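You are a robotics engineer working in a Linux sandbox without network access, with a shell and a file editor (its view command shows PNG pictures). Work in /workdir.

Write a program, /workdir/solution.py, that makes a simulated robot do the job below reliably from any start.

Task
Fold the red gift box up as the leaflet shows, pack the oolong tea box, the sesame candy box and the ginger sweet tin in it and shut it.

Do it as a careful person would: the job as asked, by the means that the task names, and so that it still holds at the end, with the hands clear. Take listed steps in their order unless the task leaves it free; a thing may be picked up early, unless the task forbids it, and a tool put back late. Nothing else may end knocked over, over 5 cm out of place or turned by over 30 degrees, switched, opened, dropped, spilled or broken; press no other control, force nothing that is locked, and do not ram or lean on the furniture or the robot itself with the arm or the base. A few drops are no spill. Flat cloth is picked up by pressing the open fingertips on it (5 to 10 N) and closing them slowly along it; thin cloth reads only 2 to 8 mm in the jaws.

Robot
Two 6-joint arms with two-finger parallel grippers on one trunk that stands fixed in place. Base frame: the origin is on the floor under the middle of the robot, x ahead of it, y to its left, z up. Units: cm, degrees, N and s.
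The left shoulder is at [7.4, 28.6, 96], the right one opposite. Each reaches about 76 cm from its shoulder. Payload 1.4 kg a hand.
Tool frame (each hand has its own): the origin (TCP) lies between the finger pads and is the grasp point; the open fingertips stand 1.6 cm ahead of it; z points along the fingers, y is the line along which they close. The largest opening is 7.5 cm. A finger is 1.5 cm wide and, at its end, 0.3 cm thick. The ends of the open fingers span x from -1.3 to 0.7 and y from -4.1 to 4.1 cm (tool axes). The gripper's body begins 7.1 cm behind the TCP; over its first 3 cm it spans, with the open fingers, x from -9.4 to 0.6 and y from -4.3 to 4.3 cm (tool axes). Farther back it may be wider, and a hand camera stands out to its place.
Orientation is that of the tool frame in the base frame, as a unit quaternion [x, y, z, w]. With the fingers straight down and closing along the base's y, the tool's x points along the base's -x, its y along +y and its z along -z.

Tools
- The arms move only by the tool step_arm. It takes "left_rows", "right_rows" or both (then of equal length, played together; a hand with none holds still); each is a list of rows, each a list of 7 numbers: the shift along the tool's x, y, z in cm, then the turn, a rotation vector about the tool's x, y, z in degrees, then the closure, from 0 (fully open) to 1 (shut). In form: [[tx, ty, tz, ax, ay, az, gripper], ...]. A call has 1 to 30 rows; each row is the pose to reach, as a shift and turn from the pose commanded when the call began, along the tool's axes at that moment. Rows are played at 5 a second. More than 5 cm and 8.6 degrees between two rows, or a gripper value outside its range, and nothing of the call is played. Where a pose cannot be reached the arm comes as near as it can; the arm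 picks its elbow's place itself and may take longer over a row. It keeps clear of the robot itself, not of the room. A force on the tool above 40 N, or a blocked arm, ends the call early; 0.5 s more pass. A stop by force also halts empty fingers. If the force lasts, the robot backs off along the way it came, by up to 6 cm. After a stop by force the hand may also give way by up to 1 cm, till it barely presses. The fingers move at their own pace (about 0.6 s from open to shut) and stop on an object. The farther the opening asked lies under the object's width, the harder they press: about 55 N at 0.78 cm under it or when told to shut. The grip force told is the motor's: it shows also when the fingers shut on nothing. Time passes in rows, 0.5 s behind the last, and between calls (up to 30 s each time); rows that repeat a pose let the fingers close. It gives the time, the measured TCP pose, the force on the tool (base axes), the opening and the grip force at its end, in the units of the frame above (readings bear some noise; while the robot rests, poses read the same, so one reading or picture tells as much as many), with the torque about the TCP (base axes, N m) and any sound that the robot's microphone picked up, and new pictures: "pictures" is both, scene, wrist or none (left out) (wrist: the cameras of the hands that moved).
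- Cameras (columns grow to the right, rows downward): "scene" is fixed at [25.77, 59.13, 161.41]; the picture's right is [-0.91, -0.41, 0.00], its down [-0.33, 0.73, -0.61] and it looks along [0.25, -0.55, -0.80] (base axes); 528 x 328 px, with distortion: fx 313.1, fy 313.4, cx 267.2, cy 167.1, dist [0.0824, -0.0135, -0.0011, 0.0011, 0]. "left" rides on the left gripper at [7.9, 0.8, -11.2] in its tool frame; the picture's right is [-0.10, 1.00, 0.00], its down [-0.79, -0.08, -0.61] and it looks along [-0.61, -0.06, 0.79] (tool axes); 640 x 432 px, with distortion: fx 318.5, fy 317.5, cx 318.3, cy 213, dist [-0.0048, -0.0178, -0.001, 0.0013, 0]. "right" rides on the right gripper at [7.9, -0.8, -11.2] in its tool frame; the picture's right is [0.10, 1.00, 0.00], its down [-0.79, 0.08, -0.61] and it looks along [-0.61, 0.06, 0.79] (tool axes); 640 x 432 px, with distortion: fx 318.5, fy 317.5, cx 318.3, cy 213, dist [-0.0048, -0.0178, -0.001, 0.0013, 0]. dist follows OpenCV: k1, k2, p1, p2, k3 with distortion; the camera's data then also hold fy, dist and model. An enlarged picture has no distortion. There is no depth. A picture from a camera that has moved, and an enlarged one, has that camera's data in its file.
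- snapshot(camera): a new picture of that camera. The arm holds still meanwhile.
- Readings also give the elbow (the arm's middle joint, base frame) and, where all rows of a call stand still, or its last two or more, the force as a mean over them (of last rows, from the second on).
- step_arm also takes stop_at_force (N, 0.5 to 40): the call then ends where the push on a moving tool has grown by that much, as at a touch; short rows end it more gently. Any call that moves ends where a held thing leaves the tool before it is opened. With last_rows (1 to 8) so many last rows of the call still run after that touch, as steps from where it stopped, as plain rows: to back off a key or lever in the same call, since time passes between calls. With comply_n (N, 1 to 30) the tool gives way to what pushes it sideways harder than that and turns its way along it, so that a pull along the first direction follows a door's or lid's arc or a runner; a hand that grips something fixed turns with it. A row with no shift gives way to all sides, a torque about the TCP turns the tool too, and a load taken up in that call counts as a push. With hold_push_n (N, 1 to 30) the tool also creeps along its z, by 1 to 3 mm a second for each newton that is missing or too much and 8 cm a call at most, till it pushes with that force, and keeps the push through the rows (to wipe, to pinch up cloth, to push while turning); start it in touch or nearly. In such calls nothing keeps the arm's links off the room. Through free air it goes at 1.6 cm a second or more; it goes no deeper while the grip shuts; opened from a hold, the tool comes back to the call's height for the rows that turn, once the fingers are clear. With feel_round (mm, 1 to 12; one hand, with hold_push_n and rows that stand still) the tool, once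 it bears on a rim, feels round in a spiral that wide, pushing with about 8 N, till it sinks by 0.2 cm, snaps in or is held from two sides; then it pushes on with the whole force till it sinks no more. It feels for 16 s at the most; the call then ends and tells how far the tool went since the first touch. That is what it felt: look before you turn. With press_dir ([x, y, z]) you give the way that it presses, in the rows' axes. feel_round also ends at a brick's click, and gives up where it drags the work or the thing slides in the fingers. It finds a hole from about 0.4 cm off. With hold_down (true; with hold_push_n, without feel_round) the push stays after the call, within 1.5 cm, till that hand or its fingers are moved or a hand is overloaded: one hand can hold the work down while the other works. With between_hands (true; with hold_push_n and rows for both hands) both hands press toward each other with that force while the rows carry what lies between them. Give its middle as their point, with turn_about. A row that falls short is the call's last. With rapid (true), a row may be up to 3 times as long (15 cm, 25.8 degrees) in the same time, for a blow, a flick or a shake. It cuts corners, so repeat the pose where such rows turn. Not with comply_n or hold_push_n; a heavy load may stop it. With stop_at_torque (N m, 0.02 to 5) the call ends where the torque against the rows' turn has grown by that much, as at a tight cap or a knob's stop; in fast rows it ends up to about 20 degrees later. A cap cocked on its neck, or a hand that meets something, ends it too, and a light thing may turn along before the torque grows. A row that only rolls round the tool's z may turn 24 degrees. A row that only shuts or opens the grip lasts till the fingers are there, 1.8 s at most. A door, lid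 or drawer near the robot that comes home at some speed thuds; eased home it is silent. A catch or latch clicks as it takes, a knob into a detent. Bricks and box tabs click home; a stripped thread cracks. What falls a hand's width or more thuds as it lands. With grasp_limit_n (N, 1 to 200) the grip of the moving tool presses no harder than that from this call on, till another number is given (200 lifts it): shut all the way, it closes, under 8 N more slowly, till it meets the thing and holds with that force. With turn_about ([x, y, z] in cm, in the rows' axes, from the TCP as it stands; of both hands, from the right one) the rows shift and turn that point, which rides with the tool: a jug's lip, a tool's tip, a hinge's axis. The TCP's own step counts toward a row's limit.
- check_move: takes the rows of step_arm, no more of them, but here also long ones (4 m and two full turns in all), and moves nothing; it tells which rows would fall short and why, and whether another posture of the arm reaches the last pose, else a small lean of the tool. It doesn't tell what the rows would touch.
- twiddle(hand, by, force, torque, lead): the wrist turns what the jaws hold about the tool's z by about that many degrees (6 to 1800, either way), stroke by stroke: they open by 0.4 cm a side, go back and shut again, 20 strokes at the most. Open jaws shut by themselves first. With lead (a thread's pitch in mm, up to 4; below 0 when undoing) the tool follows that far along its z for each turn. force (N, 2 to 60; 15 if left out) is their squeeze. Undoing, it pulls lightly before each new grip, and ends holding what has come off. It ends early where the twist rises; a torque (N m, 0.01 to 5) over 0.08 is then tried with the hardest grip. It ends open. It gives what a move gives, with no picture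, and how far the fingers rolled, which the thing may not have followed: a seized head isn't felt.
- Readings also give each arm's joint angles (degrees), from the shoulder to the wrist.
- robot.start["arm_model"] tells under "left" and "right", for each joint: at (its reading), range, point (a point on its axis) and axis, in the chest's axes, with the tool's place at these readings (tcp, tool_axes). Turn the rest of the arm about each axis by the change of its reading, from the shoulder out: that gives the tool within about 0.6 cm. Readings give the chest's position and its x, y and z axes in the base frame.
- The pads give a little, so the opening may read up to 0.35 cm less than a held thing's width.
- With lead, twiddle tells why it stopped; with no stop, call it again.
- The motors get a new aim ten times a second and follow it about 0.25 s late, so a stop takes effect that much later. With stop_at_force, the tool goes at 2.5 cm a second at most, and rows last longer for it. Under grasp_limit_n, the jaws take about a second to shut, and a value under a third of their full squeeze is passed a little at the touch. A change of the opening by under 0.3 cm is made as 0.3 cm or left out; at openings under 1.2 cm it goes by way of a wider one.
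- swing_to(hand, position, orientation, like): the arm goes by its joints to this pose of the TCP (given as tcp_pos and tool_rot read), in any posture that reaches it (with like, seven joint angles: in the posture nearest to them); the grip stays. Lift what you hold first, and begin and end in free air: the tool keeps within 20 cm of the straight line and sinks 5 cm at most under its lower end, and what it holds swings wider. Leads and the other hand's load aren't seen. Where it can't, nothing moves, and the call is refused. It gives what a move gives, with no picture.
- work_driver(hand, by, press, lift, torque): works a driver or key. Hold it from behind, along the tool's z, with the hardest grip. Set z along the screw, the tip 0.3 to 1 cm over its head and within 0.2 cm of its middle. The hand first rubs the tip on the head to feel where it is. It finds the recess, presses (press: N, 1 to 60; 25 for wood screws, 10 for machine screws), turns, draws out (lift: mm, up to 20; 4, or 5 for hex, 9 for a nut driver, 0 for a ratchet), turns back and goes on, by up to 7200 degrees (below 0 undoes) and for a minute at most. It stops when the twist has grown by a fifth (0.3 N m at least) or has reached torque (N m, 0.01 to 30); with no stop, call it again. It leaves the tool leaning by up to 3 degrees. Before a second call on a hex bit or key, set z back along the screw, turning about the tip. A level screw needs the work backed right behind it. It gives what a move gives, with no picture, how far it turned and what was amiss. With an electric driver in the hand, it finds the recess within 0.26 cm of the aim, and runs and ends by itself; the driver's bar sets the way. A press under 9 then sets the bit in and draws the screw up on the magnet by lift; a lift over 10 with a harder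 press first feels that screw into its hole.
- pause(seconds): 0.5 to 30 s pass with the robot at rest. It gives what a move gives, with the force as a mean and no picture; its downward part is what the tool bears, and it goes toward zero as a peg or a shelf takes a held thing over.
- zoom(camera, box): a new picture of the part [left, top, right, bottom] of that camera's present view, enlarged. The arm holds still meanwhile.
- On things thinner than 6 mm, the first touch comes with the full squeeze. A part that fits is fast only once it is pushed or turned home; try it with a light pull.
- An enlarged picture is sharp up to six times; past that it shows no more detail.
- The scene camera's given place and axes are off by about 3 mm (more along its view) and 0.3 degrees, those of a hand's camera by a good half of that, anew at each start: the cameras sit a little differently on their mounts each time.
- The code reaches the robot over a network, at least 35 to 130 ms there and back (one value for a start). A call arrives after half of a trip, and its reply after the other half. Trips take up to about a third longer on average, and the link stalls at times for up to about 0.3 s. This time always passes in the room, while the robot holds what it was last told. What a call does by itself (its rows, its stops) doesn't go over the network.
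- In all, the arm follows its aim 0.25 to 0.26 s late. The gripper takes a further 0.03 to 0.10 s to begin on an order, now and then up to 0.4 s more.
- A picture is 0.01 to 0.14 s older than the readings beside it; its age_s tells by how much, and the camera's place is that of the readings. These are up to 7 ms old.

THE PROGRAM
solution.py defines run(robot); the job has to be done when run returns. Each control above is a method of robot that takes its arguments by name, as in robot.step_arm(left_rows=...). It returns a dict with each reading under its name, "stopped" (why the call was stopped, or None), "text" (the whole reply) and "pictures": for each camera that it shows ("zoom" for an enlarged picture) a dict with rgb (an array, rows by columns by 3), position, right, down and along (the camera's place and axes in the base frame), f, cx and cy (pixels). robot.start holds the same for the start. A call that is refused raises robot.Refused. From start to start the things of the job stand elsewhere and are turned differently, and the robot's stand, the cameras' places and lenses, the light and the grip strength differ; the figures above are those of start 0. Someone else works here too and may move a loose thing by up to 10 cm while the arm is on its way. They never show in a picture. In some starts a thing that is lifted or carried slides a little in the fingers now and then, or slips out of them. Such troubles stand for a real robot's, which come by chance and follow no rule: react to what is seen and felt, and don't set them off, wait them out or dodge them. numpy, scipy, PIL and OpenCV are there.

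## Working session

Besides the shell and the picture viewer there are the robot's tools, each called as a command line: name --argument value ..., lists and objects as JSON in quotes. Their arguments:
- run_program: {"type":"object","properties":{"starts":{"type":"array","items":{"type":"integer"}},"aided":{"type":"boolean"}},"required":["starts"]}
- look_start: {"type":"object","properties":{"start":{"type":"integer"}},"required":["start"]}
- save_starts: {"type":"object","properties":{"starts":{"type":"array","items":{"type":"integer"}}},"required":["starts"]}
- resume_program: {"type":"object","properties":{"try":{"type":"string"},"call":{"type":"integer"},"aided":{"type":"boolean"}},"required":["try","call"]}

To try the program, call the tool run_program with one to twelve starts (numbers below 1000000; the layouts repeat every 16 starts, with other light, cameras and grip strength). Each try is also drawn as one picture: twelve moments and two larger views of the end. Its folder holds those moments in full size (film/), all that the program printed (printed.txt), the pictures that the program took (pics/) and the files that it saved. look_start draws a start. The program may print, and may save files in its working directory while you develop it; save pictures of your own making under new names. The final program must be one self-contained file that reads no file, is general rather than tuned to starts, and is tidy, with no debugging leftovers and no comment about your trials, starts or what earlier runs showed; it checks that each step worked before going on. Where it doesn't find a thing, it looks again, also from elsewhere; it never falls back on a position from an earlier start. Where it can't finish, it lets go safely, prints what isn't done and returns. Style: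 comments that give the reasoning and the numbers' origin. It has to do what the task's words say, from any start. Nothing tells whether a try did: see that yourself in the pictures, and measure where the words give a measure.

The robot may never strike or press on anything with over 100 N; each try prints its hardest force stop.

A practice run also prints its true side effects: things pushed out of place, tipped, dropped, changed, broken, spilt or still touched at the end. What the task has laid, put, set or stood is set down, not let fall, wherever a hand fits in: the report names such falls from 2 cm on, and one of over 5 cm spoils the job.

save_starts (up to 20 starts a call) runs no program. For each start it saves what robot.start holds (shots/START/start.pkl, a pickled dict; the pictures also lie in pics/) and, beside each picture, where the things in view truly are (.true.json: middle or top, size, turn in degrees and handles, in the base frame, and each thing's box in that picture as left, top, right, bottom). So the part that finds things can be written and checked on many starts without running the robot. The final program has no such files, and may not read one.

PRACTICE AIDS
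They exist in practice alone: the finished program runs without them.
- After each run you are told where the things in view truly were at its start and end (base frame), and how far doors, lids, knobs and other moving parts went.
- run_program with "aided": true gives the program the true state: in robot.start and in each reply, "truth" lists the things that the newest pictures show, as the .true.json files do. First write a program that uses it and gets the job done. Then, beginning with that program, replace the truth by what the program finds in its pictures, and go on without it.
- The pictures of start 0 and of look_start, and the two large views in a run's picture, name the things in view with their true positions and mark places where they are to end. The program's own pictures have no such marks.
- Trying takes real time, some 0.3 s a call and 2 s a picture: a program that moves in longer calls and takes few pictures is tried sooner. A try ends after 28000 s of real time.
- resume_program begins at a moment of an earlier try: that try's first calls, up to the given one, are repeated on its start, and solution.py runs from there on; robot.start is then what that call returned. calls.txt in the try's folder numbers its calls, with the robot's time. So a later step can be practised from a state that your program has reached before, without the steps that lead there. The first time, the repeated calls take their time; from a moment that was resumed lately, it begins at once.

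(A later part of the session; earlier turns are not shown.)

```bash
cd /workdir; cat dev.py dry.py lg.sh pic.py; sed -n 1,200p f4.py | head -90
```

```text
# ================= practice appendix (MODE='truth'|'vision', RESUME=(run,step index), STOP=step index)
import pickle,sys,os,time,copy,traceback
MODE=globals().get('MODE','vision');RESUME=globals().get('RESUME');STOP=globals().get('STOP',99);FILM=globals().get('FILM',0)
np.set_printoptions(precision=1,suppress=True,linewidth=200)
LOG=open('log.txt','w');REC=open('rec.pkl','wb');TRUTH={};LASTPIC=[0];CLOCK=[0,0]
def log(*a):print('%4d %6.1f'%(CLOCK[1],CLOCK[0]),*a,file=LOG,flush=True)
def short(k):return k.replace('left ','L').replace('right ','R').replace(' wall','').replace(' ','')
def where(skip=('<genexpr>','go','move','track','play','see','look','approach','travel','<lambda>','measure','park','call','back_off','wait','where','<listcomp>','<dictcomp>')):
    f=sys._getframe(1)
    while f.f_code.co_name in skip or f.f_code.co_name.startswith('d_'):f=f.f_back
    return f'{f.f_code.co_name}:{f.f_lineno}'
class Spy:
    def __init__(s,r):s.r=r;s.start=r.start;s.Refused=r.Refused;s.note(r.start)
    def note(s,r):
        CLOCK[0]=r.get('t',CLOCK[0])
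        for t in r.get('truth') or []:TRUTH[t['name'].replace('red gift box ','')]=dict(t,t=CLOCK[0],n=CLOCK[1])
    def __getattr__(s,k):
        def call(**kw):
            try:r=getattr(s.r,k)(**kw)
            except s.Refused as e:log('REFUSED',where(),k,str(e)[:300]);raise
            CLOCK[1]+=1;s.note(r)
            extra=[l for l in r['text'].split('\n') if l.strip() and not re.match(r'(t:|left_|right_|chest|scene|left:|right:|zoom|truth|It is shown|pic|left joints allow|right joints allow|stops so far)',l)]
            if k=='step_arm' and (r['stopped'] or extra):log('  !',where(),[h[0] for h in kw if 'rows' in h],r['stopped'] or '',' | '.join(extra)[:230])
            return r
        return call
def true_box(b):
    t=TRUTH['red gift box'];return Box([*t['centre'][:2],b.box.place[2]+wrap(t['yaw']-b.box.place[2])],{k:TRUTH[k]['now'] if k in TRUTH else b.box.angles[k] for k in HINGES})
def meta(v):return dict({k:x for k,x in v.picture.items() if k!='rgb'},hash=int(v.picture['rgb'].sum(dtype=np.int64)),shape=v.picture['rgb'].shape,pivot=v.pivot,prior=v.prior,doubt=v.doubt,gains=v.gains)
_vi=View.__init__
def d_vi(s,picture,gains,*a,**k):_vi(s,picture,gains,*a,**k);s.gains=gains
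View.__init__=d_vi
_follow=follow;BOT=[None]
def follow(box,views,hinges,moved):
    b=BOT[0];prior=box.copy();w=where(skip=('follow','see','approach','measure','<lambda>'));T=None
    if TRUTH:b.view('scene');T=true_box(b)
    stale=[k for k in HINGES if k not in TRUTH or TRUTH[k]['t']<CLOCK[0]-1.5] if T else []
    pickle.dump(dict(kind='box',n=CLOCK[1],where=w,prior=(prior.place,prior.angles),hinges=hinges,moved=moved,views=[meta(v) for v in views],truth=T and (T.place,T.angles),stale=stale,
                     tilt=T and TRUTH['red gift box'].get('tilt'),q={h:b.joints(h) for h in END},closure=dict(b.closure),offset=copy.deepcopy(b.offset)),REC);REC.flush()
    if MODE=='truth':
        box.place=T.place;box.angles.update({k:T.angles[k] for k in HINGES if k not in stale})
        for v in views[1:]:register(box,v)
    else:_follow(box,views,hinges,moved)
    txt=' '.join('%s=%.0f%s'%(short(k),box.angles[k],'' if MODE=='truth' or not T else '(%s%.0f)'%('~'*(k in stale),T.angles[k]))+'~'*(k in stale and MODE=='truth') for k in HINGES
                 if k in hinges or T and abs(T.angles[k]-prior.angles[k])>3.5 and k not in stale)
    log('see',w,box.place,('err %s'%(box.place-T.place) if MODE!='truth' else '')+(' tilt %s'%TRUTH['red gift box'].get('tilt'))*bool(TRUTH['red gift box'].get('tilt')) if T else '',txt,'hits',[v.hits for v in views])
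_fb=find_blank
def find_blank(b):
    ok=_fb(b);log('blank',ok,b.box and b.box.place,true_box(b).place if TRUTH and b.box else '','tray',b.tray,'edge',b.edge)
    if MODE=='truth':b.box.place=true_box(b).place
    return ok
_fi=fit_item
def fit_item(item,view):
    before=item.place.copy();ok=_fi(item,view);t=TRUTH.get(item.name)
    pickle.dump(dict(kind='item',n=CLOCK[1],name=item.name,prior=before,views=[meta(view)],truth=t),REC);REC.flush()
    log('item',where(skip=('fit_item',)),item.name[:6],ok,item.place,'moved',item.place-before,t and (t['centre'],t['yaw'],t.get('tilt')));return ok
_learn=Bot.learn
def d_learn(b,hand,view):
    _learn(b,hand,view);d=view.error-view.prior
    if view.hits<=30 or np.abs(d[:3]).max()>.7:log('  learn',where(),hand,'hits',view.hits,d)
Bot.learn=d_learn
_go=Bot.go
def d_go(b,goals,**kw):
    try:return _go(b,goals,**kw)
    finally:
        if FILM and where().split(':')[0] in FILM:
            log('    go',where(),*['%s tip %s goal %s F %s w %.2f'%(h[0],b.tip(h),b.box.R.T@(b.goal[h].p+b.goal[h].R@TIP-b.box.origin),b.box.R.T@b.now[h+'_force'],b.width(h)) for h in goals if b.box])
            if TRUTH and b.box and CLOCK[0]>LASTPIC[0]+1.5 and where()[:4]!='drag':LASTPIC[0]=CLOCK[0];b.view('scene');log('      ',' '.join('%s=%.0f'%(short(k),x['now']) for k,x in TRUTH.items() if 'now' in x and abs(x['now']-b.box.angles.get(k,0))>2),true_box(b).place,TRUTH['red gift box'].get('tilt'))
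Bot.go=d_go
_bp=Bot.best_place
def d_bp(b,*a):p=_bp(b,*a);log('place',where(),p);return p
Bot.best_place=d_bp
_co=carry_out;STEP=[0]
def carry_out(b,step,*a):
    i=STEP[0];STEP[0]+=1
    if RESUME and i<RESUME[1]:return
    if i>=STOP:raise Stuck('practice stop')
    g=b.grip and {k:(v if k!='box' else (v.place,v.angles)) for k,v in b.grip.__dict__.items() if k!='b'}
    st={k:v for k,v in b.__dict__.items() if k not in('robot','now','arm','box','grip','goal')}
    pickle.dump((st,MODEL[0],b.box and (b.box.place,b.box.angles),g,{h:x.__dict__ for h,x in b.goal.items()},TRUTH,CLOCK),open(f'step{i}.pkl','wb'))
    log('=== STEP',i,step.__name__,*[getattr(x,'name',x) for x in a],'real %.0f'%(time.time()-T0))
    try:_co(b,step,*a)
    except Exception as e:log('FAILED',repr(e)[:200]);raise
_init=Bot.__init__;MODEL=[None];T0=time.time()
def d_init(b,robot):
    BOT[0]=b
    if not RESUME:MODEL[0]={k:robot.start[k] for k in('arm_model','chest position')};return _init(b,robot)
    st,MODEL[0],box,g,goal,tr,ck=pickle.load(open(f'/workdir/runs/{RESUME[0]}/step{RESUME[1]}.pkl','rb'))
    robot.start={**robot.start,**MODEL[0],'pictures':{'scene':st['scene']}};now=dict(robot.start)
    if 'left_tcp_pos' not in now:robot.start.update(robot.r.pause(seconds=.5));robot.start['pictures']={'scene':st['scene']};ck[1]+=1
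    _init(b,robot);b.__dict__.update(st);b.box=box and Box(*box);CLOCK[1]=ck[1]
    if TRUTH or MODE=='truth':
        for k,v in tr.items():TRUTH.setdefault(k,v)
    if g:b.grip=Grip.__new__(Grip);b.grip.__dict__.update(g,b=b,box=Box(*g['box']))
    for h,x in goal.items():b.goal[h]=Goal.__new__(Goal);b.goal[h].__dict__.update(x)
Bot.__init__=d_init
_run=run
def run(robot):
    try:_run(Spy(robot))
    except Exception:log(traceback.format_exc()[-900:]);raise
    log('=== END real %.0f'%(time.time()-T0))
"""kinematics-only dry run of lib.py: python3 dry.py STARTS"""
import json,pickle,sys,time
import lib
from lib import *
np.set_printoptions(precision=1,suppress=True,linewidth=200)
class Fake:
    class Refused(Exception):pass
    def __init__(s,n):
        s.start=pickle.load(open(f'/workdir/shots/{n}/start.pkl','rb'));T=s.T={}
        for c in('scene','left','right'):
            for t in json.load(open(f'/workdir/shots/{n}/pics/000_{c}.true.json'))['things']:T[t['name']]=t
        s.r=dict(s.start);s.n=s.rows=s.pics=s.t=0;s.told={};s.q={h:np.array(s.r[h+'_joint angles'])[Arm.JOINTS] for h in END};s.g=dict.fromkeys(END,0);s.w=.2
    def step_arm(s,left_rows=None,right_rows=None,**kw):
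        b=s.b;rows={h:x for h,x in(('left',left_rows),('right',right_rows)) if x};cmd=dict(b.command);w=np.zeros(6)+99;s.n+=1;F=b.box.frames() if b.box else {}
        n=len(list(rows.values())[0]);assert n<=30;s.t+=n/5+.6
        for i in range(n):
            for h in rows:
                r=np.array(rows[h][i]);p,R=b.command[h];new=(p+R@r[:3],R@from_vector(r[3:6]))
                assert np.linalg.norm(new[0]-cmd[h][0])<5 and np.linalg.norm(to_vector(new[1].T@cmd[h][1]))<8.6
                cmd[h]=new;s.g[h]=r[6];s.q[h]=b.arm[h].inverse(*new,s.q[h])[0]
            if i%2 and i<n-1:continue
            S={h:b.arm[h].spheres(s.q[h],s.g[h]) for h in END}
            for h in rows:
                a=b.arm[h];free=b.goal[h].raw
                w=np.minimum(w,[s.q[h][2]-14,np.minimum(s.q[h]-a.low,a.high-s.q[h]).min()-3,sphere_gap(S['left'],S['right'])-1,trunk_gap(S[h])-.3,
                   panel_gap(F,S[h])+.3 if free else 9,tray_gap(b.tray,S[h][np.r_[4:10,14:len(S[h])]] if s.packing else S[h])+1.5*s.packing if b.tray is not None else 9])
        if w.min()<0:
            f=sys._getframe(1)
            while f.f_code.co_name in('go','move','park','track','travel','play','approach'):f=f.f_back
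            k=f'{f.f_code.co_name}:{f.f_lineno}'+''.join(h[0] for h in rows);s.told[k]=np.minimum(s.told.get(k,99),w)
        s.r=dict(s.r,text='click',stopped=None)
        for h in END:
            p,R=cmd[h];q=s.q[h];g=b.goal.get(h)
            if g is not None and g.force is not None:p,R=g.p,g.R;q=b.arm[h].inverse(p,R,q)[0]
            s.r.update({h+'_tcp_pos':list(p),h+'_tool_rot':list(Rotation.from_matrix(R).as_quat()),h+'_joint angles':list(np.insert(q,2,0)),h+'_width':max(s.w,7.5*(1-s.g[h]))})
        return s.r
    def pause(s,seconds):s.t+=seconds;return s.r
def main(n):
    F=Fake(n);b=F.b=Bot(F);t=F.T['red gift box'];tr=F.T.get('gift tray') or F.T['sesame candy box'];F.packing=0
    def survey(b):b.park('left','right');b.box=Box([*t['centre'][:2],t['yaw']]);b.tray=vec(*tr['centre'][:2],tr['yaw']);b.edge=[21.5,16.5,21.5,20.5,22.5,22.5,21.5,22.5,16.5,21.5,17.5,27.5,31.5,21.5,17.5,21.5][n]
    def see(*hands,guess=(),moved=1):
        F.pics+=1+len(hands)
        for k,(a,_) in dict(guess).items():b.box.angles[k]={140:150,143:150}.get(a,a)
        if 'tuck flap' in guess and guess['tuck flap'][0]==58:b.box.angles['lid']=-11
    def look(h):F.pics+=1
    def tracks(b,goal):
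        T=_t(b,goal);d0,d1=[T['left'][i]-T['right'][i] for i in(0,-1)];a=wrap(np.degrees(np.arctan2(*d1[::-1])-np.arctan2(*d0[::-1])))
        F.next=vec(*T['left'][-1]+rot_z(a)[:2,:2]@(b.box.place[:2]-T['left'][0]),b.box.place[2]+a);return T
    def fb(b):b.box.place=F.next;F.drags+=1;F.pics+=4;return True
    def fi(b,it):x=F.T[it.name];it.place=vec(*x['centre'][:2],74.4,x['yaw']);F.w=it.size[1];F.packing=1
    F.drags=0;lib.survey=survey;b.see=see;b.look=look;lib.drag_tracks=tracks;lib.find_blank=fb;lib.find_item=fi;lib.fit_item=lambda *a:True;b.view=lambda c:0
    out=[];bp=b.best_place;b.best_place=lambda *a:out.append(bp(*a)) or out[-1];plans=[];lib.plan_grasp=lambda *a:plans.append(_pg(*a)) or plans[-1];t0=time.process_time()
    for what,step,*a in job():
        if step is fold_wing:F.w=.2;F.packing=0
        try:step(b,*a)
        except Stuck as e:print('STUCK',what,e);break
    print(n,'calls',F.n,'pics',F.pics,'t %.0f'%F.t,'cpu %.0f'%(time.process_time()-t0),'drags',F.drags,*out,[tuple(int(x) for x in p) for p in plans])
    print('   ','; '.join(k+' '+' '.join('%s%.1f'%(nm,x) for nm,x in zip(('elbow','limit','arms','trunk','panel','tray'),w) if x<0) for k,w in F.told.items()))
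_t=drag_tracks;_pg=plan_grasp
for n in sys.argv[1:]:main(int(n))
#!/bin/bash
# lg.sh RUN [from-step [to-step]]   X=exclude pattern
R=/workdir/runs/$1; [ -d $R ] || R=$(ls -d /workdir/runs/$1* | tail -1); echo $R
awk -v a=${2:-0} -v b=${3:-99} '/=== STEP/{s=$5} s>=a&&s<=b' $R/log.txt | grep -v "'\]  [a-z]* joints allow" | grep -v "\]  stops so far" | grep -v "${X:-zzzz}" | sed 's/  */ /g; s/ hits.*//; s/\[ /[/g; s/\. / /g; s/\.\]/]/g' | awk '{$2="";print}' | cut -c1-${W:-170} | head -${N:-120}
"""pic.py RUN cols width t0:t1[:cam] ... | n numbers: pictures of the records with those call numbers"""
import sys,pickle,glob,os,numpy as np,cv2
def run_dir(r):return sorted(glob.glob(f'/workdir/runs/{r}*'))[-1] if not os.path.isdir(f'/workdir/runs/{r}') else f'/workdir/runs/{r}'
def records(r):
    d=run_dir(r);f=open(d+'/rec.pkl','rb');R=[]
    while f.peek(1):R.append(pickle.load(f))
    if not os.path.exists(d+'/hash.pkl'):pickle.dump({int(cv2.imread(p).sum(dtype=np.int64)):p for p in glob.glob(d+'/pics/*.png')},open(d+'/hash.pkl','wb'))
    H=pickle.load(open(d+'/hash.pkl','rb'))
    for x in R:
        x['run']=os.path.basename(d)
        for v in x['views']:v['file']=H.get(v['hash'])
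    return R
def mosaic(ims,cols,w):
    h=int(w*.66);W=np.zeros((h*((len(ims)+cols-1)//cols),w*cols,3),np.uint8)
    for i,(t,im) in enumerate(ims):
        k=min(w/im.shape[1],h/im.shape[0]);im=cv2.resize(im,None,fx=k,fy=k,interpolation=cv2.INTER_AREA if k<1 else cv2.INTER_CUBIC)[:h,:w].copy();cv2.putText(im,t,(3,13),0,.45,(255,255,0),1)
        W[h*(i//cols):h*(i//cols)+im.shape[0],w*(i%cols):w*(i%cols)+im.shape[1]]=im
    cv2.imwrite('/workdir/v.png',W)
if __name__=='__main__':
    ims=[]
    for a in sys.argv[3:]:
        if not a[0].isdigit() or '_' in a:R=records(a);continue
        n,_,k=a.partition('.');x=min(R,key=lambda x:abs(x['n']-int(n)))
        ims+=[(f"{x['run'][4:]} {x['n']}",cv2.imread(v['file'])) for i,v in enumerate(x['views']) if k=='' or i==int(k)]
    mosaic(ims,int(sys.argv[1]),int(sys.argv[2]))
def upright(b,h):
    s=-SIDES[h];name='back wall';b.skip=NAMES;a0=b.A(name)[0]
    R=ori(90+s*50,45,270+s*30);G=lambda a,up=0,F=0:b.at(on_panel(b,h+' lid wing',[s*13,20.5,-.8],{name:a})+V(s*up,0,up*.5),R,1,F=[0,-F,0])
    b.fly(**{h:G(a0-8,5)});b.look(h,tag=name);b.do(h,G(a0-8),v=2)
    for A in((a0,(a0+88)/2,88),(91,)):
        b.track(h,*[G(a,F=1.5) for a in A],v=1);b.snap('scene');log('  up',A[-1],b.A(name,'lid',h+' lid wing'))
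    b.relax(h);b.do(h,G(86),G(78),G(78,5),v=1.5,pictures='both');b.guess({name:88});b.ang('upright');b.sync()
def side_names(h):return [h+x for x in(' outer wall',' wall top',' inner wall')]
def side_pt(b,h,a,p,r,z=-.15):
    n=side_names(h);t=min(p/2,13)+max(0,p-103);return on_panel(b,n[2],[-SIDES[h]*(17.8+r),0,z],dict(zip(n,(a,t,p-t))))
def side_hold(b,h):
    s=-SIDES[h];hold(b,OTHER[h],[-2.5*s,.2],ori(90-30*s,37+2*s,270),20)
def side_lift(b,h):
    s=-SIDES[h];n=side_names(h);b.skip=NAMES;RL=ori(90+90*s,10,270);off=fing(RL,[-s,0,0]);Y=-2;L=lambda x,z,F=(0,0):b.at([s*x,Y,z],RL,0,off,[-s*F[0],0,F[1]])
    rep=lambda t:log(t,b.A(*n),b.tip(h,off),b.force(h).round(0),b.trim[h].round(1))
    b.fly(**{h:L(26,7)});b.look(h,tag='side');b.do(h,L(25.8,2),L(25.6,.1),L(25.6,.1,(0,-3)),v=1.5);b.look(h);z0=b.tip(h,off)[2]
    b.do(h,L(24.55,z0,(4,-3)),L(24.55,z0,(9,-3)),v=.6);b.look(h);rep('pushed')
    def E(c,N):
        d=V(-s*cos(c),0,-sin(c));R=RX(min(c/2,24))@ori(90+90*s,np.interp(c,[0,50,95],[10,15,0]),270)
        return b.at(V(s*17.45,Y,z0)-np.interp(c,[45,85],[7,6.2])*d,R,0,off,N*d+min(3,c/5)*V(-s*sin(c),0,cos(c)))
    b.do(h,*[E(a,9) for a in(0,2,4,7,10,15)],v=.4)
    for A in((20,25,30),(35,40,45),(52,59,66),(74,82,90),(98,)):
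        b.track(h,*[E(a,np.interp(a,[45,80],[8,2])) for a in A],v=.6,along=True if A[0]<70 else None);b.snap(h);rep(A[-1])
    b.wait(8);b.relax(h);b.do(h,E(80,0),E(60,0),L(25,6),L(26,9),v=1.5,pictures='wrist');rep('set');b.look(h)
    if sum(b.A(*n))<10 and not b.dry:b.dump();raise SystemExit
def side_roll(b,h,grip):
    s=-SIDES[h];n=side_names(h);a0,t0,i0=b.A(*n);b.skip=NAMES
    def G(a,t,i,r=4.2,g=0,dn=0):
        c=a+t+i;R=RX(np.interp(c,[40,140,240],[15,33,38]))@ori(90+90*s,np.interp(c,[35,75,105,140,175,230],[58,50,35,20,0,-5]),270)
        P=on_panel(b,n[2],[s*(17.8+r),np.interp(c,[150,240],[-2,-.5]),-.25-dn],dict(zip(n,(a,t,i))));P[2]=max(P[2],.7)
        return b.at(P,R,g,fing(R,[s,0,0],g))
    rep=lambda t:log(t,b.A(*n),b.A('front wall','back wall',h+' front ear',h+' back ear'),b.tip(h,fing(b.box.R.T@b.pose(h)[1],[s,0,0],b.g[h])),b.trim[h].round(0))
    b.travel(h,G(a0,t0,i0,8,1,3));b.look(h,tag='roll');b.track(h,G(a0,t0,i0,6,1,2.2),G(a0,t0,i0,4.2,1,1.2),v=1.5);b.snap(h);rep('in')
    b.track(h,G(a0,t0,i0+3,4.1,1,.3),*[G(*x,4.1,1) for x in((2,5,52),(5,7,64),(9,9,76),(15,10,86)) if x[2]>i0+8],v=1.5);b.snap(h);rep('fold')
    b.track(h,*[G(*x,4.1,1) for x in((26,10,90),(38,10,91),(50,10,92))],v=1.5);b.snap(h);rep('rise')
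    b.do(h,*[G(50,10,92,4.1,g) for g in(.8,.6,.4,.2,0)],v=1);b.track(h,G(62,10,92),G(74,10,92),G(86,10,94),v=1.5);b.snap(h);rep('up')
    if b.A(n[0])[0]<60 and not b.dry:b.dump();raise SystemExit
    h=='right' and grip.stand();b.track(h,*[G(90,11,i) for i in(104,116,128,136)],v=.7,w=4);b.snap(h);rep('down')
def side_click(b,h):
    s=-SIDES[h];n=side_names(h);b.skip=NAMES
    rep=lambda t:log(t,b.A(*n),b.A('front wall','back wall'),b.tip(h),b.force(h).round(0),b.r[h+'_width'])
    def P(x,y,z,lean,w,F=0):
        g=b.at([s*x,y,z],RX(lean)@ori(0,0,270),1-w/7.5,F=[0,0,-F]);g.on=V(.6,0,-6);return g
    for w,xo,y,z,lean in((5.5,12.5,.5,3.7,42),(3.6,10.6,1.8,3.7,47),(2.2,10.6,2.6,3.5,50)):
        b.track(h,*[P(xo-w/2,y,z,lean,w)]*2,v=.7,grasp_limit_n=40)
    b.relax(h)
    for i in range(4):
        b.do(h,*[P(9.9,2.6,3.3,50,0)]*8,grasp_limit_n=9);b.snap(h);rep('shut')
        if b.r[h+'_width']<1.1 or b.dry:break
    for F,w in((15,0),(22,0),(27,0),(27,1.25),(31,1.25),(35,1.25)):
        heard=b.do(h,*[P(9.9,2.6,2,50,w,F)]*8,v=1)['text'].count('click');b.snap(h);rep('F %d'%F)
        if heard or b.dry and F>30:break
    b.do(h,P(10,2.6,2.5,50,0),v=.7);b.do(h,*[P(10,2.6,3,50,3.5)]*3,grasp_limit_n=40);b.do(h,P(10,-4,12,40,3.5),pictures='both');b.ang('side');b.guess(dict.fromkeys(n,90))
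    if not heard and not b.dry:raise SystemExit
def side(b,h,grip):
    side_lift(b,h);b.guess({h+' inner wall':45});b.save(h+'lift');h=='right' and upright(b,h);side_roll(b,h,grip);side_click(b,h);b.park(h)
```

```bash
cd /workdir; for s in 0 3 4 1; do X='learn\| go ' N=22 W=190 ./lg.sh 075_start$s 2 2 | grep -v "lift_lid\|hold_floor" | head -12; done
```

```text
/workdir/runs/075_start0
126  === STEP 2 back_wall real 327
169  see turn_page:1359 [45.2 12.9 -1 ] back=44 lid=11 tuckflap=5
173  [45.2 12.9 -1 ] 0
175  [45.2 12.9 -1 ] 0
178  see fold_back:1372 [45.2 12.9 -1 ]
181  [45.2 12.9 -1 ] 0
184  [45.2 12.9 -1 ] 0
187  [45.2 12.9 -1 ] 0
190  back=48 [45.4 11.8 2 ] 0
193  back=60 [45.5 11.7 1 ] 1
196  back=60 [45.3 11.7 2 ] 3
/workdir/runs/075_start3
186  === STEP 2 back_wall real 474
229  see turn_page:1359 [44.8 18.4 0 ] back=46 lid=11 tuckflap=4
233  [44.8 18.4 0 ] 0
235  [44.8 18.4 0 ] 0
238  see fold_back:1372 [44.8 18.4 0 ]
241  [44.8 18.4 0 ] 0
244  [44.8 18.4 0 ] 0
246  [44.8 18.4 0 ] 0
249  [44.9 17.6 2 ] 0
252  back=59 [45 17.4 2 ] 0
255  back=63 [45 17.4 2 ] 3
/workdir/runs/075_start4
213  === STEP 2 back_wall real 478
256  see turn_page:1359 [45.2 13.9 -1 ] back=46 lid=12 tuckflap=4
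259  front=82 [45.1 13.9 -1 ] 0
261  front=82 [45.1 13.9 -1 ] 0
264  see fold_back:1372 [45.1 13.9 -1 ]
268  [45.1 13.9 -1 ] 0
270  [45.1 13.9 -1 ] 0
273  [45.1 13.9 -1 ] 0
276  back=51 [45.2 13.4 1 ] 2
279  back=62 [45.2 13.4 1 ] 3
282  back=67 [45.2 13.3 1 ] 6
/workdir/runs/075_start1
151  === STEP 2 back_wall real 369
194  see turn_page:1359 [43.2 21.5 -3 ] back=48 lid=12 tuckflap=1
197  front=81 [43.2 21.6 -3 ] 0
199  front=81 [43.2 21.6 -3 ] 0
202  see fold_back:1372 [43.2 21.6 -3 ] front=81
205  [43.2 21.6 -3 ] 0
208  [43.2 21.6 -3 ] 0
210  [43.2 21.6 -3 ] 0
213  [43.3 20.9 -1 ] 0
216  back=61 [43.4 20.8 -2 ] 0
219  back=78 [43.4 20.8 -2 ] 0
```

```bash
cd /workdir; for s in 0 3 4 1; do echo s$s; awk '/=== STEP/{s=$5} s==2' runs/075_start$s/log.txt | grep -v "joints allow\|stops so far" | sed -n '/see fold_back/,$p' | sed 's/  */ /g; s/\[ /[/g; s/ goal.* F / F /; s/ w 0.*//; s/go fold_back:[0-9]*//' | awk '/tip/{a=$0;getline;sub(/^ *[0-9]+ [0-9.]+/,"",a); if($0~/tip/){print a; next} sub(/^ *[0-9]+ [0-9.]+/,""); print a" ||"$0}' | sed -n '3,16p' | cut -c1-130; done
```

```text
s0
  l tip [-4.8 11.6 2.7] F [1.1 1.2 -0.1]
  l tip [-5.3 10.2 4.8] F [2.6 2.1 -1.4]
  l tip [-4.8 8.7 5.6] F [1.4 3.6 0.1]
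  l tip [-5.5 7. 4.3] F [1. 2. -1.2]
  l tip [-5.2 5.8 4.4] F [3.6 1.8 -1.2]
  l tip [-5.1 4.8 4. ] F [-0.9 2.4 -0.8]
  l tip [-5.3 14.5 9.7] F [-0.3 -0.6 -1.2] || back=48 lid=10 Rfrontear=-22 [44.8 11.8 8. ] 1
  r tip [-5. -12. 5.8] F [-1. 0.5 -1. ] || back=48 lid=10 Rfrontear=-22 [44.8 11.7 8. ] 0
  l tip [-7.2 17.1 5.8] F [-0.4 -0.8 1. ] || back=44 [44.8 11.7 8. ] 0
  r tip [-4.9 -10.1 3.3] F [-0.3 0.3 0.3] || see fold_back:1372 [44.8 11.7 8. ] back=44 hits [0, 61]
  r tip [-5.1 -8.3 1.6] F [-2.1 -0.4 0.8] || [44.8 11.7 8. ] 0
  r tip [-5. -7.3 0.6] F [-2. -0.2 1.7]
  l tip [-5. 11.3 3.1] F [-0.5 1.3 0.1]
  l tip [-5.3 9.9 5. ] F [1.5 2.2 -1.7]
s3
  l tip [-5.1 11.2 2.5] F [2.7 2.4 -1.8] || [44.8 18.4 0. ] 0
  l tip [-5.2 10.8 4.2] F [-0.2 0.5 -0.9]
  l tip [-5.2 9.5 5.1] F [2.9 3.2 -2.2]
  l tip [-5.2 7.6 5. ] F [2. 2.2 -1.4]
  l tip [-5.1 6.5 4.7] F [1.2 1.8 -1.3]
  l tip [-5. 5.4 4.5] F [1.6 1.8 1.1]
  l tip [-4.8 4.6 3.7] F [0.7 4.4 2.4] || see overfold_wall:1237 [44.1 17.9 9. ] tilt 1 back=88 Lbackear=0 Rbackear=0 Rfrontear=-1
  l tip [-5.2 14.7 9.7] F [-2. -1.4 0.2] || back=49 front=80 [44.2 17.8 9. ] 1
  r tip [-4.9 -11.8 5.7] F [4.2 1.9 -1. ] || back=48 front=80 [44.1 17.8 9. ] 0
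  l tip [-7.1 17.2 5.8] F [-2.7 -2.6 0.7] || back=45 Rbackear=0 [44.1 17.8 9. ] 0
  r tip [-5.2 -10.1 3. ] F [-3.6 -1.4 1.9] || see fold_back:1372 [44.1 17.8 9. ] hits [0, 55]
  r tip [-5. -8.1 1.6] F [-3.7 -2.9 1.6] || Rbackear=0 [44.1 17.8 9. ] 0
  r tip [-5.1 -7.2 0.7] F [-0.8 -0.8 1.1]
  l tip [-4.8 11.2 3. ] F [1.4 2. -0.9] || Rbackear=0 [44.1 17.8 9. ] 0
s4
  l tip [-5. 11.5 2.6] F [0.7 0.3 0.7]
  l tip [-5.2 10.1 4.8] F [1.5 1. -1.4]
  l tip [-5.1 8.6 5.4] F [1.6 1.3 -0.2]
  l tip [-5.1 7.1 5. ] F [3. 3. -2.1]
  l tip [-4.9 6.3 4.4] F [1.5 2.2 -0.1]
  l tip [-4.9 5. 4. ] F [0.3 5.3 0.6] || Rfrontear=-26 back=90 [45.2 13.2 -0. ] 2
  l tip [-5.4 4.2 3.7] F [-2.7 5.8 0.2] || see overfold_wall:1237 [44.5 13.7 6. ] tilt 1 back=137 Lbackear=-3 Rbackear=-3 Rfrontea
  l tip [-5.2 14.6 9.4] F [0.1 -1.1 -0.7] || back=95 Rbackear=-32 Lbackear=-32 [44.6 13.6 5. ] 1
  r tip [-5.1 -11.5 5.7] F [2. 1.3 -1.3] || back=94 Rbackear=-32 Lbackear=-32 [44.6 13.7 5. ] 0
s1
  l tip [-5.3 11.2 2.5] F [0.2 0.5 0.3] || [43.2 21.6 -3. ] 0
  l tip [-5.3 10.5 4.2] F [1.5 2.6 -0.9]
  l tip [-5.1 9.1 5.3] F [2.5 4.8 -2.6]
  l tip [-5. 7.6 6. ] F [0.6 4.5 3.1]
  l tip [-4.9 5.3 6.3] F [2.3 4.1 8.5]
  l tip [-5. 6. 3.5] F [2.3 5. -2. ]
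  l tip [-4.5 4.7 3.6] F [-1.4 6.8 1.2] || see overfold_wall:1237 [43.2 20.9 0. ] back=137 Lbackear=-3 Rbackear=-3 hits [0, 29]
  l tip [-5. 14.3 10. ] F [-3.7 -3.1 2.1] || back=98 Rbackear=-38 Lbackear=-38 lid=0 [43.4 20.8 -2. ] 0
  r tip [-5. -11.9 5.7] F [2.9 2.8 -1.7] || back=98 Rbackear=-38 Lbackear=-38 lid=0 [43.4 20.8 -2. ] 0
```

```bash
cd /workdir; for s in 0 1; do echo s$s; awk '/=== STEP/{s=$5} s==2' runs/075_start$s/log.txt | grep -v "joints allow\|stops so far" | sed -n '/see fold_back/,$p' | sed 's/  */ /g; s/\[ /[/g; s/ w 0.*//; s/go fold_back:[0-9]*//; s/\. / /g' | cut -d' ' -f4- | sed -n '6,30p' | cut -c1-120; done
```

```text
s0
[45.2 12.9 -1 ] 0
 l tip [-4.8 11.6 2.7] goal [-5 11.3 2.5] F [1.1 1.2 -0.1]
 l tip [-5.3 11 4.2] goal [-5 11.2 4.1] F [2 0.8 -2 ]
[45.2 12.9 -1 ] 0
 l tip [-5.3 10.2 4.8] goal [-5 10.5 4.7] F [2.6 2.1 -1.4]
 l tip [-5.1 9.6 5 ] goal [-5 9.7 5 ] F [2.5 3.3 -1.8]
back=48 [45.4 11.8 2 ] 0
 l tip [-4.8 8.7 5.6] goal [-5 8.9 5.2] F [1.4 3.6 0.1]
 l tip [-4.8 8 6 ] goal [-5 8.1 5.2] F [1.4 5.5 2.8]
back=60 [45.5 11.7 1 ] 1
 l tip [-5.5 7 4.3] goal [-5 7.2 5.2] F [1 2 -1.2]
 l tip [-5.3 6.4 4.5] goal [-5 6.4 4.9] F [-0.1 1.2 0.1]
back=60 [45.3 11.7 2 ] 3
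 l tip [-5.2 5.8 4.4] goal [-5 5.7 4.8] F [3.6 1.8 -1.2]
 l tip [-5 5.3 4.4] goal [-5 4.9 4.7] F [0.8 1.5 -0.1]
back=68 [45.4 11.6 1 ] 5
 l tip [-5.1 4.8 4 ] goal [-5 4 4.4] F [-0.9 2.4 -0.8]
 l tip [-5 4.6 3.6] goal [-5 3.3 4.1] F [0.8 4.7 -0.2]
back=78 [45.5 11.6 1 ] 3
see overfold_wall:1237 [44.4 12.3 9 ] back=86 Lbackear=0 Rbackear=0 hits [0, 39]
learn overfold_wall:1237 left hits 39 [-0.1 0.9 -0.2 0.9 0.3 0.3]
 l tip [-5.3 14.5 9.7] goal [-5 14.7 10.1] F [-0.3 -0.6 -1.2]
back=48 lid=10 Rfrontear=-22 [44.8 11.8 8 ] 1
 r tip [-5 -12 5.8] goal [-5 -12 6.] F [-1 0.5 -1 ]
back=48 lid=10 Rfrontear=-22 [44.8 11.7 8 ] 0
s1
 r tip [-5.3 -7.7 -0.3] goal [-5 -7.2 0 ] F [-1.4 -3.9 15.5]
[43.2 21.6 -3 ] 0
 l tip [-5.3 11.2 2.5] goal [-5 11.2 2.8] F [0.2 0.5 0.3]
[43.2 21.6 -3 ] 0
 l tip [-5.3 10.5 4.2] goal [-5 10.9 4.4] F [1.5 2.6 -0.9]
 l tip [-5.3 9.9 4.9] goal [-5 10.2 4.9] F [2.7 1.6 -1.8]
[43.3 20.9 -1 ] 0
 l tip [-5.1 9.1 5.3] goal [-5 9.4 5.1] F [2.5 4.8 -2.6]
 l tip [-5 8.4 5.7] goal [-5 8.6 5.2] F [0.9 3.3 1.2]
back=61 [43.4 20.8 -2 ] 0
 l tip [-5 7.6 6 ] goal [-5 7.8 5.2] F [0.6 4.5 3.1]
 l tip [-4.9 6.7 6.2] goal [-5 7.2 5.2] F [2 6.1 6.3]
back=78 [43.4 20.8 -2 ] 0
 l tip [-4.9 5.3 6.3] goal [-5 6.4 4.9] F [2.3 4.1 8.5]
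 l tip [-5.3 6.6 2.7] goal [-5 5.7 4.8] F [0.4 0.4 1.3]
back=70 [43.4 20.7 -2 ] 0
 l tip [-5 6 3.5] goal [-5 4.9 4.7] F [2.3 5 -2 ]
 l tip [-4.5 5.7 3.8] goal [-5 4 4.4] F [-0.3 4.3 1.2]
back=76 [43.8 20.4 -6 ] 4
 l tip [-4.5 4.7 3.6] goal [-5 3.3 4.1] F [-1.4 6.8 1.2]
see overfold_wall:1237 [43.2 20.9 0 ] back=137 Lbackear=-3 Rbackear=-3 hits [0, 29]
learn overfold_wall:1237 left hits 29 [0.6 0.7 0.1 -0.4 -0.2 0.6]
see overfold_wall:1237 [43.2 20.9 0 ] back=140 Lbackear=-8 Rbackear=-8 hits [0, 31]
learn overfold_wall:1237 left hits 31 [0.4 0.9 0.4 -1.1 -1.2 0.7]
see overfold_wall:1237 [43.2 20.9 0 ] back=144 Lbackear=-17 Rbackear=-17 hits [0, 34]
```

```bash
cd /workdir; for s in 15 0 4 3 1 6 11 12; do echo -n "s$s: "; grep "see \|STEP" runs/075_start$s/log.txt | awk '/=== STEP/{s=$5; printf "| "} s>=1&&s<=4&&/see (overfold|fold_front|fold_back|fold_flap|stroke|stand)/' | sed 's/.*\] \+\(tilt [0-9]* \)\?\([a-zA-Z]\)/\2/; s/ hits.*//; s/L[a-z]*ear=[-0-9~]* \?//g; s/ *[0-9]* *[0-9.]* see.*//' | tr '\n' ';' | sed 's/;;*/; /g; s/Rfrontear/fe/g; s/Rbackear/be/g; s/front=/F/g; s/back=/B/g' | cut -c1-620; echo; done
```

```text
s15: F143 fe=-16; F146 fe=-26; F150 fe=-38; F159 fe=-72; F95 fe=-41; hits [0, 60]; B141 be=-9; B146 be=-21; B151 lid=2 be=-36; B161 lid=-16 be=-74; B101 lid=0 be=-44; hits [0, 69]; B92 be=-44; B92 be=-44; B84; B84 be=-44; B84 be=-44; hits [0, 68]; B84 be=-44; B84 be=-44; hits [0, 68]; B84 be=-44; B84 be=-44; hits [0, 69]; B84 be=-44; B84 be=-44; 

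s0: F142 fe=-14; F145 fe=-22; F147 fe=-28; F151 fe=-44; F91 fe=-28; hits [0, 72]; B86 be=0; B48 lid=10 be=0 fe=-22; B44; B88 be=0; B48 lid=10 be=-20~; hits [0, 39]; B87 be=0; B48 lid=10 be=-20~; hits [0, 39]; B87 be=0; B47 lid=10 be=-20~; 

s4: F142 fe=-16; F147 fe=-28; F148 fe=-30; F92 fe=-30; hits [0, 62]; B137 be=-3 fe=-26; B141 be=-22~; B146 be=-22~; B147 be=-22~; B148 be=-22~; B151 lid=4 be=-40; B94 lid=4 be=-32; hits [0, 55]; B81 be=143; B81 be=155; B81 be=93; hits [0, 167]; fe=146; fe=152; fe=91; hits [0, 95]; B89 lid=5; 

s3: F138 fe=-6; F140 fe=-12; F143 fe=-18; F145 fe=-23; F147 fe=-28; F147 fe=-29; F89 fe=-18; hits [0, 77]; B88 be=0 fe=-14; B48 lid=10 be=-20~; hits [0, 55]; B87 be=0; B48 lid=10 be=-20~; hits [0, 38]; B85 be=0; B46 lid=10 be=-20~; hits [0, 33]; B85 be=-22~; B47 lid=10 be=-20~; 

s1: F138 fe=-7; F142 fe=-15; F144 fe=-21; F147 fe=-28; F147 fe=-29; F89 fe=-20; F81; B137 be=-3; B140 be=-8; B144 be=-17; B147 lid=7 be=-25; B149 be=-30; B156 lid=-6 be=-58; B98 lid=0 be=-38; hits [0, 38]; B84 be=140; B82 be=152; B82 be=92; hits [0, 170]; fe=140; fe=153; fe=92; hits [0, 97]; B88 lid=2; 

s6: F146 fe=-25; F148 fe=-32; F157 fe=-65; F94 fe=-39; hits [0, 45]; B140 be=-7; B143 be=-15; B145 be=-19; B146 be=-22; B147 be=-26; B148 be=-28; B149 be=-31; B92 lid=10 be=-17; hits [0, 63]; B76 be=147; B74 be=154; B74 be=93; hits [0, 173]; fe=143; fe=154; fe=92; hits [0, 93]; B92 lid=12; 

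s11: F142 fe=-14; F146 fe=-24; F148 fe=-31; F158 fe=-69; F95 fe=-39; hits [0, 59]; B141 be=-9; B146 be=-21; B150 lid=2 be=-35; B160 lid=-16 be=-72; B100 lid=-0 be=-43; hits [0, 26]; B105 lid=12 be=15; B89 lid=1 be=3 fe=-45; hits [0, 57]; B83 be=136; B83 be=153; B83 be=92; hits [0, 168]; fe=146; fe=148; fe=153; fe=92; hits [0, 96]; B91 lid=1; 

s12: F142 fe=-15; F145 fe=-24; F148 fe=-31; F157 fe=-63; F95 fe=-39; hits [0, 66]; B139 be=-6; B144 be=-16; B145 be=-20; B146 be=-23; B147 be=-26; B148 be=-29; B149 be=-33; B92 lid=10 be=-20; hits [0, 59]; B79 be=132; B76 be=149; B76 be=89; hits [0, 204]; fe=149; fe=153; fe=91; hits [0, 93]; B92 lid=12; 
```

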